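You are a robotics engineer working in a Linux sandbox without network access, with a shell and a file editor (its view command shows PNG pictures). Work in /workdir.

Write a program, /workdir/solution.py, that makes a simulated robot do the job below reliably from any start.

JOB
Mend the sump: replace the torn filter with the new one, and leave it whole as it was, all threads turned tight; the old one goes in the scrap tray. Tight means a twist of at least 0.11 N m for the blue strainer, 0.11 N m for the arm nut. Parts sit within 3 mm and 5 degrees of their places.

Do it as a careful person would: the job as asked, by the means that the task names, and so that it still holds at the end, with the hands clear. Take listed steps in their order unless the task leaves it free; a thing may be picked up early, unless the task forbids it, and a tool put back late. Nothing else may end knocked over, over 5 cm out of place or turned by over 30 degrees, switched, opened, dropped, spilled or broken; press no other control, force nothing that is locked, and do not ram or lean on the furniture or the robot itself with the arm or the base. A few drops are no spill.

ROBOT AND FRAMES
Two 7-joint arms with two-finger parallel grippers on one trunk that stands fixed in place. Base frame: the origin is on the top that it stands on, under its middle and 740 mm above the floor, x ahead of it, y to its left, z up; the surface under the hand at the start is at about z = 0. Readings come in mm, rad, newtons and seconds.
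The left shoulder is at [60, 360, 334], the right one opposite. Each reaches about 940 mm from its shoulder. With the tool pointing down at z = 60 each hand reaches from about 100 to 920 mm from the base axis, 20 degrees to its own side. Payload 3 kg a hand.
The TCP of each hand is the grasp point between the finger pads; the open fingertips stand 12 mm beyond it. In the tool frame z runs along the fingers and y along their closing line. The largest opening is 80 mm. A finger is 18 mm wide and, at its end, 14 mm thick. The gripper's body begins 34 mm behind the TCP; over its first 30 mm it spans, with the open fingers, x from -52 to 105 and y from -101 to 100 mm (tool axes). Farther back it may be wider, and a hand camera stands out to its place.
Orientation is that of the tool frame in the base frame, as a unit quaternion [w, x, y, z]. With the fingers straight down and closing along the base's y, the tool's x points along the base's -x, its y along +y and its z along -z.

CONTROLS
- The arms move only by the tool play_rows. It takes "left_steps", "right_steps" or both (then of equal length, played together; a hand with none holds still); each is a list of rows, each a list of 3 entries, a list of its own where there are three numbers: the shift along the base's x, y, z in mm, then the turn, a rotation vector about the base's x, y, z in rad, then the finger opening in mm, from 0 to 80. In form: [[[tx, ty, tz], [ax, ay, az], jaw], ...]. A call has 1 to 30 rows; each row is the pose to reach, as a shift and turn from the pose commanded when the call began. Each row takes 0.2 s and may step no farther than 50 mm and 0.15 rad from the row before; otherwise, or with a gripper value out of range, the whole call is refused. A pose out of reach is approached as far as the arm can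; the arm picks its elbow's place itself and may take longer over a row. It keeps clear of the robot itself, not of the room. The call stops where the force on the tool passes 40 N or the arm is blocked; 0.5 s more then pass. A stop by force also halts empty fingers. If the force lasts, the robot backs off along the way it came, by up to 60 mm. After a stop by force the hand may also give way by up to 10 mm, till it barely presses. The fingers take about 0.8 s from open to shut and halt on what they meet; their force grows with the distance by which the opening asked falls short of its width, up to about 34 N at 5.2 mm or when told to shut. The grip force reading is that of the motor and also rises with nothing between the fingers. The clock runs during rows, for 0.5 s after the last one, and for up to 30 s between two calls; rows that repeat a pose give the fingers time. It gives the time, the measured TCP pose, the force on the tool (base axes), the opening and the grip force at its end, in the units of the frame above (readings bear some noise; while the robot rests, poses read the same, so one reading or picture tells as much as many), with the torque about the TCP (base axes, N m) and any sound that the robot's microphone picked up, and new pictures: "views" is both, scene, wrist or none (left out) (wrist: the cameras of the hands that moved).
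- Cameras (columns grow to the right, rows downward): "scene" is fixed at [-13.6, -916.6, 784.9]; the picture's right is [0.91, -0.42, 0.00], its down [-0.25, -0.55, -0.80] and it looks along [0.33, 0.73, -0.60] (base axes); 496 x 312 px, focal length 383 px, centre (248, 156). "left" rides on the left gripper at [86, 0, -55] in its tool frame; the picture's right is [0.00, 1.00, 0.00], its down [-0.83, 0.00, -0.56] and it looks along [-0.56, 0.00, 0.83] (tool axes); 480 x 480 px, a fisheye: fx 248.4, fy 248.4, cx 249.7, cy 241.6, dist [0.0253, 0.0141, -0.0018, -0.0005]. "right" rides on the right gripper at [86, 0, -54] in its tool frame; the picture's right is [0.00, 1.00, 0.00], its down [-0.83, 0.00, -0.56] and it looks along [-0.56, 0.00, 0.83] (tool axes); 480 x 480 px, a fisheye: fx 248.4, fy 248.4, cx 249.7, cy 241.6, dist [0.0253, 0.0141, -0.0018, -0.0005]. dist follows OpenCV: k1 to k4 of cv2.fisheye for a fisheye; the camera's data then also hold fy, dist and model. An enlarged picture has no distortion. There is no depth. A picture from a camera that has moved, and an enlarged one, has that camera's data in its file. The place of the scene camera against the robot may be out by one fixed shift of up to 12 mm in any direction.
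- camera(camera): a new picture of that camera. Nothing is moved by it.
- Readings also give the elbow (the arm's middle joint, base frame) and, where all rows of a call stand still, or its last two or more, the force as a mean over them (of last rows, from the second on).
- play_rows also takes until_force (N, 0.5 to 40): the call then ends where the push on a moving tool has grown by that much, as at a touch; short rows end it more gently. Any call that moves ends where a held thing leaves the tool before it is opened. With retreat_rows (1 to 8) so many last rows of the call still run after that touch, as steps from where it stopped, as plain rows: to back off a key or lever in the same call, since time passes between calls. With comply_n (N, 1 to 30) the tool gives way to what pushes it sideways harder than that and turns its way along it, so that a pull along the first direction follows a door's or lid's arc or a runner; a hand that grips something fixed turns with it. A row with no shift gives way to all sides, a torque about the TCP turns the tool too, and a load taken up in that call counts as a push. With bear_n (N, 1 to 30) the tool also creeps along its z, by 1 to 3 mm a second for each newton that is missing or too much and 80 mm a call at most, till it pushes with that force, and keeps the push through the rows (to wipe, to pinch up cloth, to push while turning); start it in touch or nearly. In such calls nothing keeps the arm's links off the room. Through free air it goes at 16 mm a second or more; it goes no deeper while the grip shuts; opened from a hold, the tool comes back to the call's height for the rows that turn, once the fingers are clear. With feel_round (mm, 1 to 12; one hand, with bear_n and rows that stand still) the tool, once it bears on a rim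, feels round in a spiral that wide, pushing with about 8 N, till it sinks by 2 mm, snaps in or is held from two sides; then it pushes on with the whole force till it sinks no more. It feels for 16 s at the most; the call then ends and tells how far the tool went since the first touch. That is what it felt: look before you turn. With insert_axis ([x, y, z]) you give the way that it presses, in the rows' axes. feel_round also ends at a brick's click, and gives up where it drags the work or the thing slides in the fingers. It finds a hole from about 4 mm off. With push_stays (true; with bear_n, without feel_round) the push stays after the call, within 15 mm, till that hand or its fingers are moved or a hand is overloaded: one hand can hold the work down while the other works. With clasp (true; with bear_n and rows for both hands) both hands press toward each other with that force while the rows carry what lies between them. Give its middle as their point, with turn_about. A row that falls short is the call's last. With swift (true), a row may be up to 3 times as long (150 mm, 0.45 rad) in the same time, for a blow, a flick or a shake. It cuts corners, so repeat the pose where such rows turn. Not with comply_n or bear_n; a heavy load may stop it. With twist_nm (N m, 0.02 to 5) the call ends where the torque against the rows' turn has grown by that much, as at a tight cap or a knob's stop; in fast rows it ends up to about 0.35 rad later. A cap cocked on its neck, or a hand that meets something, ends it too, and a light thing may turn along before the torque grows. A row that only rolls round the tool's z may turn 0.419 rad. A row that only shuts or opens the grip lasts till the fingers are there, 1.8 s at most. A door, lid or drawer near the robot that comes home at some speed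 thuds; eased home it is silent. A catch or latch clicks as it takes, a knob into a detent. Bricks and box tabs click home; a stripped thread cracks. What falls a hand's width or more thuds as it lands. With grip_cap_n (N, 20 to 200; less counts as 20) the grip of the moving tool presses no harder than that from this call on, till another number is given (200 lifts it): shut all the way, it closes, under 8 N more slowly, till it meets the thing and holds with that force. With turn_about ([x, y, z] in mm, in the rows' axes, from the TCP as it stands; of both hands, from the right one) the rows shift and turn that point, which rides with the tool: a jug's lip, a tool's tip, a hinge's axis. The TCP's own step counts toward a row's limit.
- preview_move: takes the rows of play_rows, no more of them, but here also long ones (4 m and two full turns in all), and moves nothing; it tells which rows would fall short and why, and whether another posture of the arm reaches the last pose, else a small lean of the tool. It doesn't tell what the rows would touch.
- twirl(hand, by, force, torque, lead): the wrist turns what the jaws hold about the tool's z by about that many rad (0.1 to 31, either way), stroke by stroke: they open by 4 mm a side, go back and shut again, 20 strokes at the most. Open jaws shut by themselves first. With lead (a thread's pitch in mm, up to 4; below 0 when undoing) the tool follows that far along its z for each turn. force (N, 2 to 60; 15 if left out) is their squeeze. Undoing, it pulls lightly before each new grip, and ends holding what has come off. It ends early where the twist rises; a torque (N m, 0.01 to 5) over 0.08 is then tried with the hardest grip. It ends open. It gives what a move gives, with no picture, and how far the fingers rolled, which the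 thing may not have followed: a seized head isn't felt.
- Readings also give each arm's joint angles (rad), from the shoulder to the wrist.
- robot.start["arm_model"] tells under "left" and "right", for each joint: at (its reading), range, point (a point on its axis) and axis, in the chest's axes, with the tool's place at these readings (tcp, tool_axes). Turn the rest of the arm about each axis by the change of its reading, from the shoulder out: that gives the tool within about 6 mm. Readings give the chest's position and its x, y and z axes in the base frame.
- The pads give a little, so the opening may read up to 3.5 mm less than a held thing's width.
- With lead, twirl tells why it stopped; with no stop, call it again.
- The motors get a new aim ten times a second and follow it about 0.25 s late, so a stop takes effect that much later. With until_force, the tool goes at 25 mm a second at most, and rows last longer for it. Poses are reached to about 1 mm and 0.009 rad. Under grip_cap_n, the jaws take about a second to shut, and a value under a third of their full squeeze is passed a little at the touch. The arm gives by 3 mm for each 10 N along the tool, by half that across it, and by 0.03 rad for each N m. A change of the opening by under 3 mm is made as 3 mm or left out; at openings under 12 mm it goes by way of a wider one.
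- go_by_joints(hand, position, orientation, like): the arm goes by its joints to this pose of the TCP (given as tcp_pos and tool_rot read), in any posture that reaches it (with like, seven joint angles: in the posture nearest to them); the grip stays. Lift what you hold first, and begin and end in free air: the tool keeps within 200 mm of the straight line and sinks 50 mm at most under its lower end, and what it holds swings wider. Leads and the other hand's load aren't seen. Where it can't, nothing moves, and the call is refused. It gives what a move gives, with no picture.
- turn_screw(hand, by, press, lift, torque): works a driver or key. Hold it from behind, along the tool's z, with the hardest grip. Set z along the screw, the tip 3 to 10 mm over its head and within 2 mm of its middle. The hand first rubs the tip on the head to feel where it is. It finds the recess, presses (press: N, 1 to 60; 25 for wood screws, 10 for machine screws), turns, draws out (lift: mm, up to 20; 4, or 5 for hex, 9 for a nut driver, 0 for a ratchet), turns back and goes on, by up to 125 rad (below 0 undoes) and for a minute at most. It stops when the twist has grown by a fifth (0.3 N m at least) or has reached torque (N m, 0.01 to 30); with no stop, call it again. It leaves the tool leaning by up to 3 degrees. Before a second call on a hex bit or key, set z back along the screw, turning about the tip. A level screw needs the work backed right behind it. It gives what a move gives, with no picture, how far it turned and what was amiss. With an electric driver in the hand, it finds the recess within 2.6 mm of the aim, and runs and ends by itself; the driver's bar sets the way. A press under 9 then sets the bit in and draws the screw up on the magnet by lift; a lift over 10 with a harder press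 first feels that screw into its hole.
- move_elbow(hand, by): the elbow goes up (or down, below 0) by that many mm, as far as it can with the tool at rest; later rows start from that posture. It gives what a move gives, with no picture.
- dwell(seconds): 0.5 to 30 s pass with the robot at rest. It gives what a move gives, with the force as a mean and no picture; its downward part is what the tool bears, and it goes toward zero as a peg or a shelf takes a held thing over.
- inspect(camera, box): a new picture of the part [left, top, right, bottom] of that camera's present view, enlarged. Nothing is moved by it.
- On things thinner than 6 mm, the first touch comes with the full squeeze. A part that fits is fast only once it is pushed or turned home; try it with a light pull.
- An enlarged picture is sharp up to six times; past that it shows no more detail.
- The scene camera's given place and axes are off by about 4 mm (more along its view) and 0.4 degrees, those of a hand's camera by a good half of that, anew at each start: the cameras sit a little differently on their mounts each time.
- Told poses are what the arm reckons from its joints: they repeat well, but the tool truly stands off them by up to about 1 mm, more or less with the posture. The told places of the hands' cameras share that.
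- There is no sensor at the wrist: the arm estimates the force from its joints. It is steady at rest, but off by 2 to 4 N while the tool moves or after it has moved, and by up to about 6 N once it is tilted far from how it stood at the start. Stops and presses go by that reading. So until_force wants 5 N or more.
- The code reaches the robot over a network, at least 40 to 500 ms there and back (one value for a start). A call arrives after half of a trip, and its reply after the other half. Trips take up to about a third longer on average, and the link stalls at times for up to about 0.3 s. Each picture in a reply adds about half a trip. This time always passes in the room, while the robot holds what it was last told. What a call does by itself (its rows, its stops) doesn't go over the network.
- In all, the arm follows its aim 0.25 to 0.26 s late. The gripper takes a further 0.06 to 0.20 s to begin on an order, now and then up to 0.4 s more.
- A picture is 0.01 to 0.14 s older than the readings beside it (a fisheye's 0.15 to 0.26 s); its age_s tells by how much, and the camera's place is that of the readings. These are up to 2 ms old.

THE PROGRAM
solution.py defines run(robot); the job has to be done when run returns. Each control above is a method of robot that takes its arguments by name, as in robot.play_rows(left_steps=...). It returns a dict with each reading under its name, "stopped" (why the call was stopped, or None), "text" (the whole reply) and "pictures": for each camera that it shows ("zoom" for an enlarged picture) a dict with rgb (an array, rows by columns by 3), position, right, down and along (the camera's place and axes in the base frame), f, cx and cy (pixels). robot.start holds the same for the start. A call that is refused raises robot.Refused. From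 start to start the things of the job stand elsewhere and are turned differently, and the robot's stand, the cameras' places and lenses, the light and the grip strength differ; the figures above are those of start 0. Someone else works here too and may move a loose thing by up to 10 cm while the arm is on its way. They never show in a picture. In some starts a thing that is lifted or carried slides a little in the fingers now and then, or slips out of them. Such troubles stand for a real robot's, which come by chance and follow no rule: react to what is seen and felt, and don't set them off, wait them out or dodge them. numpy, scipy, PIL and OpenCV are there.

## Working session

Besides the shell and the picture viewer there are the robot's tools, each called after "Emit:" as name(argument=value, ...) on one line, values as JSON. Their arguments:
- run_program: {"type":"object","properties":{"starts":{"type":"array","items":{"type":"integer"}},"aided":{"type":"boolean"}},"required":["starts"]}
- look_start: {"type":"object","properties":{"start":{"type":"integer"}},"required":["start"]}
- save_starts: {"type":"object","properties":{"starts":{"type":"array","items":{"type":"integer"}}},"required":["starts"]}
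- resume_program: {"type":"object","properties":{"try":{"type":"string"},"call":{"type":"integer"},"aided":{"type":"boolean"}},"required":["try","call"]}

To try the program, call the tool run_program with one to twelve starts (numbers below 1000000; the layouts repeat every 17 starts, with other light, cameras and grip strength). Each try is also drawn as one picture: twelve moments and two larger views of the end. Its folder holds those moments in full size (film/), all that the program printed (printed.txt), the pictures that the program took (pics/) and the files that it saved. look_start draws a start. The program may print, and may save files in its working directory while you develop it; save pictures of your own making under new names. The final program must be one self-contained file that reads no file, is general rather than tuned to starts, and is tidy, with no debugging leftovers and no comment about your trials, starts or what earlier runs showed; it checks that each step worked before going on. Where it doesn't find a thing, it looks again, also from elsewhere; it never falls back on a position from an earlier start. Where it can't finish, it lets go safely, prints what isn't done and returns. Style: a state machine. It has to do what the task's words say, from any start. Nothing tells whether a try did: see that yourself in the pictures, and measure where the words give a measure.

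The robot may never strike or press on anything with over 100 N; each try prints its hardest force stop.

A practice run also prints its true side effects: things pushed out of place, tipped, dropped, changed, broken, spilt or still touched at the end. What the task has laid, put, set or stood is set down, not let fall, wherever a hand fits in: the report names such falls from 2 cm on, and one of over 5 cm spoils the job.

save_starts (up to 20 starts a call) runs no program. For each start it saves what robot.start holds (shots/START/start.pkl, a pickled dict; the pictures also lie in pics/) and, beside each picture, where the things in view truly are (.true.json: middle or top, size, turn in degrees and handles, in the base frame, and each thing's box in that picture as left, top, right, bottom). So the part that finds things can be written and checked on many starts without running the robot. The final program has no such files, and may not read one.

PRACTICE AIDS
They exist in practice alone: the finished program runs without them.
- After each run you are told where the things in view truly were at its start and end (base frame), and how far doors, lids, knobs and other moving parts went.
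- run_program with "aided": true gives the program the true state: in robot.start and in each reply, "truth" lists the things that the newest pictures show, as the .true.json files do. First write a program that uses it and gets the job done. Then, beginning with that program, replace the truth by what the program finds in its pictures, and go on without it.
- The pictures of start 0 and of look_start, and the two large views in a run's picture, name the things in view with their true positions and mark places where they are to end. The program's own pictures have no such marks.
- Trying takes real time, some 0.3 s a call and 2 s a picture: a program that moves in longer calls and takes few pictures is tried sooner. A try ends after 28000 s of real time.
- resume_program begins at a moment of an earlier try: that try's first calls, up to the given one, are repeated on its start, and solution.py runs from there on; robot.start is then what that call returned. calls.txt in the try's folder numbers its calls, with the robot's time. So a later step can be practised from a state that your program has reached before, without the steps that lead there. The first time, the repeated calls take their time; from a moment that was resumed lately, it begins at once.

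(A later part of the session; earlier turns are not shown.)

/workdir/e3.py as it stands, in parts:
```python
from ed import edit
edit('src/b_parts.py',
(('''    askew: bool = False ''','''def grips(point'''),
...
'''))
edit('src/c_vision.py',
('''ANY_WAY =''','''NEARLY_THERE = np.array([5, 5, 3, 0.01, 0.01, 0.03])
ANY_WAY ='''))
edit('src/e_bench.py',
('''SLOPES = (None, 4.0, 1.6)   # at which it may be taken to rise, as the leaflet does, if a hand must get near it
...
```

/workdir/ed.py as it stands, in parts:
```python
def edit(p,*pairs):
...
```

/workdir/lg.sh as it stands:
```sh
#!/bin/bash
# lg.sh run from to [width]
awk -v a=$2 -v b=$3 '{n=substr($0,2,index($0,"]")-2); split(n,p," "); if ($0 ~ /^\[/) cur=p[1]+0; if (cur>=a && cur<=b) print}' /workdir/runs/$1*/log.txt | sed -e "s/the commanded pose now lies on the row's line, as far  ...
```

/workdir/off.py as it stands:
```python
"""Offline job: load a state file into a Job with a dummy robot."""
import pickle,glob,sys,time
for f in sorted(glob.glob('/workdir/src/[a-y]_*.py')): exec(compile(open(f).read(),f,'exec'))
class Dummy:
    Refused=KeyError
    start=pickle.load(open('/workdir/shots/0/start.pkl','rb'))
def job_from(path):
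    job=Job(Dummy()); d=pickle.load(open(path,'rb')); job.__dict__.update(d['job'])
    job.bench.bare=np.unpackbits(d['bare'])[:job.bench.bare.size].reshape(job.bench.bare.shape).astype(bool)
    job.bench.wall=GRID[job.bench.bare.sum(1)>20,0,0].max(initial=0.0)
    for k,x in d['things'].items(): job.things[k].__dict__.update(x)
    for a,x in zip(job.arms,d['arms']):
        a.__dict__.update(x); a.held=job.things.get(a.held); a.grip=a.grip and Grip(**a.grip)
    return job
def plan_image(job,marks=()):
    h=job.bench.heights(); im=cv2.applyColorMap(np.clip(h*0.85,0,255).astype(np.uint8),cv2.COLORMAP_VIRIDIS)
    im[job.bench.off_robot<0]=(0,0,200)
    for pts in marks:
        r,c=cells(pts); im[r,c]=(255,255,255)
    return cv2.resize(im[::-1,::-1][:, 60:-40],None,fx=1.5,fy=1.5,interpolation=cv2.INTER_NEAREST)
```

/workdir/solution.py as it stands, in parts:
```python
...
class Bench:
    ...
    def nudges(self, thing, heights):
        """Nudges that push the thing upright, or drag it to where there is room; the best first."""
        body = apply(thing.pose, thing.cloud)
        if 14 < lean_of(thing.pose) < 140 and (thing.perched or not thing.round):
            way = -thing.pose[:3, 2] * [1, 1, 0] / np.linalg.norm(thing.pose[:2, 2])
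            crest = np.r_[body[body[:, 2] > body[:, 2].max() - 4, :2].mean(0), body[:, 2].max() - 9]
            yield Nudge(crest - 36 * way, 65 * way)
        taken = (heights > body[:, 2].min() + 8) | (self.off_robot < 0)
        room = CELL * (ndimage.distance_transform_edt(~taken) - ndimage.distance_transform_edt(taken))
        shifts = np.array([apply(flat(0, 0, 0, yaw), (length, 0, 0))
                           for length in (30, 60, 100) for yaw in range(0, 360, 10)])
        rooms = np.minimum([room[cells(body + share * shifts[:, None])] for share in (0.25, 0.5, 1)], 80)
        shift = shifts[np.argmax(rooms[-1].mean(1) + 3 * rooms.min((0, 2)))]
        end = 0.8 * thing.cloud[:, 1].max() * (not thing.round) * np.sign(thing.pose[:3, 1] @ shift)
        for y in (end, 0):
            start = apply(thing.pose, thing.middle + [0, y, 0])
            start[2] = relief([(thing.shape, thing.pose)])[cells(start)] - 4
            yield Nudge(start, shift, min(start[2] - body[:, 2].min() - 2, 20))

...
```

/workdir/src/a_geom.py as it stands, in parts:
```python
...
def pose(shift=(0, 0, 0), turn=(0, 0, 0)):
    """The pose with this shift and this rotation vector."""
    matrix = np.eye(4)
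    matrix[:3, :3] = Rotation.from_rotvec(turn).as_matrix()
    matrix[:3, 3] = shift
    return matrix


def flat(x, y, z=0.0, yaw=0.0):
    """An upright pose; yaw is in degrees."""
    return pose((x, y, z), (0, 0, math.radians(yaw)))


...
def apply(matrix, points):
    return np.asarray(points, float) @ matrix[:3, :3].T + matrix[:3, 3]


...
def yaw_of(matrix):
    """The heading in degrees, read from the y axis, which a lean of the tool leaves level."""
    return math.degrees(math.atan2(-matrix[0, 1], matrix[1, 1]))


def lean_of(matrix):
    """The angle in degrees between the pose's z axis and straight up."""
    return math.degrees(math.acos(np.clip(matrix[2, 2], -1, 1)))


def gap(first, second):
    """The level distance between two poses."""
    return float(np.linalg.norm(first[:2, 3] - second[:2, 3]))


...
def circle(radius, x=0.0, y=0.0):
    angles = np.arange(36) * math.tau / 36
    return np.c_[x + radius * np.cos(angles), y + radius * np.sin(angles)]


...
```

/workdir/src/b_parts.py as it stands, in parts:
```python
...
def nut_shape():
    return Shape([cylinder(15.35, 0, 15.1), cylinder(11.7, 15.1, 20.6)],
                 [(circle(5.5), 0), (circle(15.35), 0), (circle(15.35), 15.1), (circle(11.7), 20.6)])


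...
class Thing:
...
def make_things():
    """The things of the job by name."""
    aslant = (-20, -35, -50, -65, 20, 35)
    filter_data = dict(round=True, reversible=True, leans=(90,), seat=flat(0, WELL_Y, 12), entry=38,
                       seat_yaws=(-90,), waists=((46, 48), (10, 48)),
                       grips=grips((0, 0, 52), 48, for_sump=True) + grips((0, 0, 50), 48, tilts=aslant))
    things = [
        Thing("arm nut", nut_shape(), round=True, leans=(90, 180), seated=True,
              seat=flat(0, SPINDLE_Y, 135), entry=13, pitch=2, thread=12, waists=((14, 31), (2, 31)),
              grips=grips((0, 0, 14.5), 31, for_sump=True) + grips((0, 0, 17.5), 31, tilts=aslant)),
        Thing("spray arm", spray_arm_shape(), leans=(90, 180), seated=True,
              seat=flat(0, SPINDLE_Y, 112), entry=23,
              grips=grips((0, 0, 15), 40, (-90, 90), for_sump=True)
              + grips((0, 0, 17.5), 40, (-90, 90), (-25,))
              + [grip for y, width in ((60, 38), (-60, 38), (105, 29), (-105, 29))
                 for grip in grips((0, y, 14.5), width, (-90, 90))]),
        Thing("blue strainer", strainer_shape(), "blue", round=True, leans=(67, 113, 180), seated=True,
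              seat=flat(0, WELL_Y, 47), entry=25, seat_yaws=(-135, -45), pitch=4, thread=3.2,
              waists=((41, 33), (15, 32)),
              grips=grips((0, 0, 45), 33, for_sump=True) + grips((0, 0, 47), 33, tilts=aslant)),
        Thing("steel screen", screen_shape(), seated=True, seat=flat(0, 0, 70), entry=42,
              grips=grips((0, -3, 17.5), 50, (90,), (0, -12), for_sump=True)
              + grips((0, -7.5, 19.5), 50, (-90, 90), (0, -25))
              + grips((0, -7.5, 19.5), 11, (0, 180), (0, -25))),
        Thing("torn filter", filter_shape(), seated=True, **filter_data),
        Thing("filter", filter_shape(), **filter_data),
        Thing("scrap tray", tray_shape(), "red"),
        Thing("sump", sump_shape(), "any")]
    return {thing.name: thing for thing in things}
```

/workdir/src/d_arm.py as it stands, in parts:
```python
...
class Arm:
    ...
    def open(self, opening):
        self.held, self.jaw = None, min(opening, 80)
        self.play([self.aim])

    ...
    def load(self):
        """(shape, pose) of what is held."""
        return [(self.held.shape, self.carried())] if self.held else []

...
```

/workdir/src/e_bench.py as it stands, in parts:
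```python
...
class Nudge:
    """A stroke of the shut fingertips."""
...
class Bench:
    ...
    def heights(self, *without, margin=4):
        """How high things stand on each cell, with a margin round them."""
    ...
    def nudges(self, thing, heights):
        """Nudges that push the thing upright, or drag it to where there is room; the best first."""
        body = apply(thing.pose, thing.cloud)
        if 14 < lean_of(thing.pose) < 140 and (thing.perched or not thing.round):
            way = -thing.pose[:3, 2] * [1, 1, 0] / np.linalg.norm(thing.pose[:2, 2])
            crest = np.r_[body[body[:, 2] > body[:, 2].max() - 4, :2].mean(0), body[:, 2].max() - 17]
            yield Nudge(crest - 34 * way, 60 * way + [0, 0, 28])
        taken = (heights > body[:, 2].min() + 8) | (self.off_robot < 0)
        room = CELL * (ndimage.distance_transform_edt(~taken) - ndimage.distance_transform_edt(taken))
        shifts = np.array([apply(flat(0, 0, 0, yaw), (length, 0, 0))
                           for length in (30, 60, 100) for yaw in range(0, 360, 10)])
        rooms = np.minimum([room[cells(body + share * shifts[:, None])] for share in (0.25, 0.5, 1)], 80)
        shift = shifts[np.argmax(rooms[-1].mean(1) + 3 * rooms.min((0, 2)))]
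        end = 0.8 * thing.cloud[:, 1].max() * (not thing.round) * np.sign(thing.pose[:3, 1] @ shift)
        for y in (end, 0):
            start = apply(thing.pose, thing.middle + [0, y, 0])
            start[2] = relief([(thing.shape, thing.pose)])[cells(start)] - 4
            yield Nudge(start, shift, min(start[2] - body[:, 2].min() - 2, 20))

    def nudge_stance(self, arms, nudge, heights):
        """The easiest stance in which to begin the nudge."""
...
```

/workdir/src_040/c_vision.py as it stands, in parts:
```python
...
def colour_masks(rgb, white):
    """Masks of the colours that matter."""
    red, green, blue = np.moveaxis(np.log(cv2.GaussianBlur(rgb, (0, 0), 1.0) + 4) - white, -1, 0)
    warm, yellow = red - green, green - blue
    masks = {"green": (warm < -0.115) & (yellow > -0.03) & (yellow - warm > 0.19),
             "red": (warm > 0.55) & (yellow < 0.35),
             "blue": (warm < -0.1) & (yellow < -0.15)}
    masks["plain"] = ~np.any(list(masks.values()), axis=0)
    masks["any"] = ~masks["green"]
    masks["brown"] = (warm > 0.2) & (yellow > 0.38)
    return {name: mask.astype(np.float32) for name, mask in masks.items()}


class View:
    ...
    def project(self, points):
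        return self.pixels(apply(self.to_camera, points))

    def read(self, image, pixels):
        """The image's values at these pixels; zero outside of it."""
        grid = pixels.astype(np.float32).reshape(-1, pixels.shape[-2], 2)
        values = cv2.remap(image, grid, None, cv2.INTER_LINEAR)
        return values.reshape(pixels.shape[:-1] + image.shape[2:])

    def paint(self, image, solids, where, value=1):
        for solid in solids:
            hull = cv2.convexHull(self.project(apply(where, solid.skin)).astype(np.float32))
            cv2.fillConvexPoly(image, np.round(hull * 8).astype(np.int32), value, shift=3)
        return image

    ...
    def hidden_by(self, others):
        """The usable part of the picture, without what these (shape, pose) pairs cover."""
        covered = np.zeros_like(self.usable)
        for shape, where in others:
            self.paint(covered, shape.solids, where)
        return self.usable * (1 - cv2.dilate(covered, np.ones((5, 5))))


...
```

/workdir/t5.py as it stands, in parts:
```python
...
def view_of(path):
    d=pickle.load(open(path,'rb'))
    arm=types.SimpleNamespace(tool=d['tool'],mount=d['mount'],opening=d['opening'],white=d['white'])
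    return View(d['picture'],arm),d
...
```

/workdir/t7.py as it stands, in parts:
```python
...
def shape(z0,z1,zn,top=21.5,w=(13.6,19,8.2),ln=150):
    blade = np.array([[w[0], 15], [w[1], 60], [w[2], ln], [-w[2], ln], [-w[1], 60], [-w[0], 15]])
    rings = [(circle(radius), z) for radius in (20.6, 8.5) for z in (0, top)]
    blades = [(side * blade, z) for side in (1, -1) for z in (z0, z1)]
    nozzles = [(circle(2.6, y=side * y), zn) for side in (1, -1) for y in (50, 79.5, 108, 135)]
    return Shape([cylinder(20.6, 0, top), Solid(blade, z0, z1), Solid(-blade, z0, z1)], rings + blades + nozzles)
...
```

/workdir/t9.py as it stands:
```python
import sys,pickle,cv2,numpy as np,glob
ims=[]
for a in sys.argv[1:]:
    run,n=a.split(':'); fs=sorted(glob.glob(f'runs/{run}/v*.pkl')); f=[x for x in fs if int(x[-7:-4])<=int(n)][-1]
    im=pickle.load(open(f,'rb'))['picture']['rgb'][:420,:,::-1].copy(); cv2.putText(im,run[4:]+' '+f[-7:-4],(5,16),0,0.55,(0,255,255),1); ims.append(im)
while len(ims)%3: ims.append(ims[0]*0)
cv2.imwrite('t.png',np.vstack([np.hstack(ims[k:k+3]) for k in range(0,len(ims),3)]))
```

View /workdir/t.png

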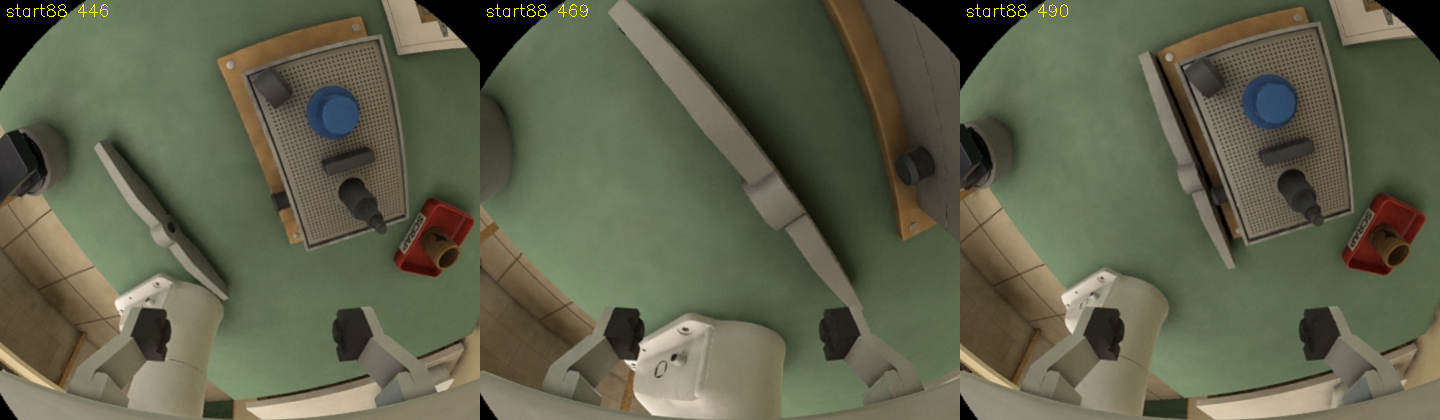

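```bash
cd /workdir && cat > e1.py <<'E'
from ed import edit
edit('src/e_bench.py',
('body[:, 2].max() - 9]','body[:, 2].max() - 17]'),
('yield Nudge(crest - 36 * way, 65 * way)','yield Nudge(crest - 34 * way, 60 * way + [0, 0, 28])'))
E
python3 e1.py; ls runs/046_start88/state*; cat > why4.py <<'E'
from off import *
j=job_from(sys.argv[1]); th=j.things[sys.argv[2]]; b=j.bench; th.pose=th.last if th.pose is None else th.pose
b.slope,b.corner=1.6,th.pose[:3,3]; h=b.heights(th); print(np.round(th.pose,2))
for n in b.nudges(th,h):
    st=b.nudge_stance(j.arms,n,h); print(np.round(n.start),np.round(n.shift),n.depth,st.tool is not None and (st.arm.side,round(yaw_of(st.tool)),round(180-lean_of(st.tool))))
E
python3 why4.py runs/046_start88/state490.pkl "spray arm"
```

```text
runs/046_start88/state443.pkl
runs/046_start88/state446.pkl
runs/046_start88/state459.pkl
runs/046_start88/state462.pkl
runs/046_start88/state475.pkl
runs/046_start88/state478.pkl
runs/046_start88/state487.pkl
runs/046_start88/state490.pkl
runs/046_start88/state493.pkl
runs/046_start88/state496.pkl
runs/046_start88/state499.pkl
runs/046_start88/state502.pkl
runs/046_start88/state505.pkl
runs/046_start88/state507.pkl
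runs/046_start88/state514.pkl
runs/046_start88/state517.pkl
[[ 0.0000e+00  2.0000e-02  1.0000e+00  2.6309e+02]
 [ 0.0000e+00  1.0000e+00 -2.0000e-02 -1.7004e+02]
 [-1.0000e+00  0.0000e+00  0.0000e+00  2.0600e+01]
 [ 0.0000e+00  0.0000e+00  0.0000e+00  1.0000e+00]]
[ 307. -171.   24.] [-60.   1.  28.] 0.0 False
[276. -50.  36.] [-98.  17.   0.] 20 False
[ 274. -170.   37.] [-98.  17.   0.] 20 False
```

```bash
cd /workdir && cat > e1.py <<'E'
from ed import edit
edit('src/e_bench.py',
('''        for y in (end, 0):
''','''        for share, y in product((1, 0.4), (end, 0, -end)):
'''),
('yield Nudge(start, shift, min(','yield Nudge(start, share * shift, min('))
E
python3 e1.py; python3 why4.py runs/046_start88/state490.pkl "spray arm" | tail -7;  ./build.sh runs/041_start88/state443.pkl
```

```text
[ 307. -171.   24.] [-60.   1.  28.] 0.0 False
[276. -50.  36.] [-98.  17.   0.] 20 False
[ 274. -170.   37.] [-98.  17.   0.] 20 False
[ 271. -290.   36.] [-98.  17.   0.] 20 False
[276. -50.  36.] [-39.   7.   0.] 20 ('left', -165, 0)
[ 274. -170.   37.] [-39.   7.   0.] 20 ('left', -15, 0)
[ 271. -290.   36.] [-39.   7.   0.] 20 ('right', -60, 45)
2195 solution.py
```

Emit:
resume_program(try="041_start88", call=443, aided=true)

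```text
start 88: the program ran to its end; ended at 1510 s after 363 calls; force stops 0; side effects: none; picture: runs/047_start88/film.png
truly, at the start (base frame, mm): filter middle [245.0, -350.0, 29.0], turned 87.0 degrees; steel screen middle [370.0, -150.0, 81.0], turned -90.0 degrees; spray arm middle [370.0, -195.0, 123.0], turned -90.0 degrees; blue strainer middle [370.0, -110.0, 72.0], turned -90.0 degrees; arm nut middle [370.0, -195.0, 146.0], turned -90.0 degrees; scrap tray top [523.0, -362.0, 4.0], turned -125.0 degrees; scrap tray middle [523.0, -362.0, 14.0], turned -125.0 degrees; sump leaflet middle [586.0, 138.0, 133.0], turned -90.0 degrees
truly, at the end (base frame, mm): steel screen middle [371.0, -149.0, 81.0], turned -90.0 degrees; spray arm middle [370.0, -196.0, 123.0], turned 90.0 degrees; blue strainer middle [370.0, -110.0, 72.0], turned 139.0 degrees; arm nut middle [325.0, -72.0, 88.0], turned -74.0 degrees; torn filter middle [522.0, -364.0, 33.0], turned -158.0 degrees; scrap tray top [523.0, -362.0, 4.0], turned -125.0 degrees
@446 TURN_OVER spray arm: Trouble: no hand can get at the spray arm.
@490 SET_RIGHT arm nut: Trouble: no hand can get at the arm nut.
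@490 NUDGE arm nut: Trouble: not even a fingertip can shift the arm nut.
@511 SET_RIGHT arm nut: Trouble: no hand can get at the arm nut.
@511 NUDGE arm nut: Trouble: not even a fingertip can shift the arm nut.
@803 RECOVER : Giving up: can't find the arm nut.
@806 RECOVER : Not in place: arm nut
```

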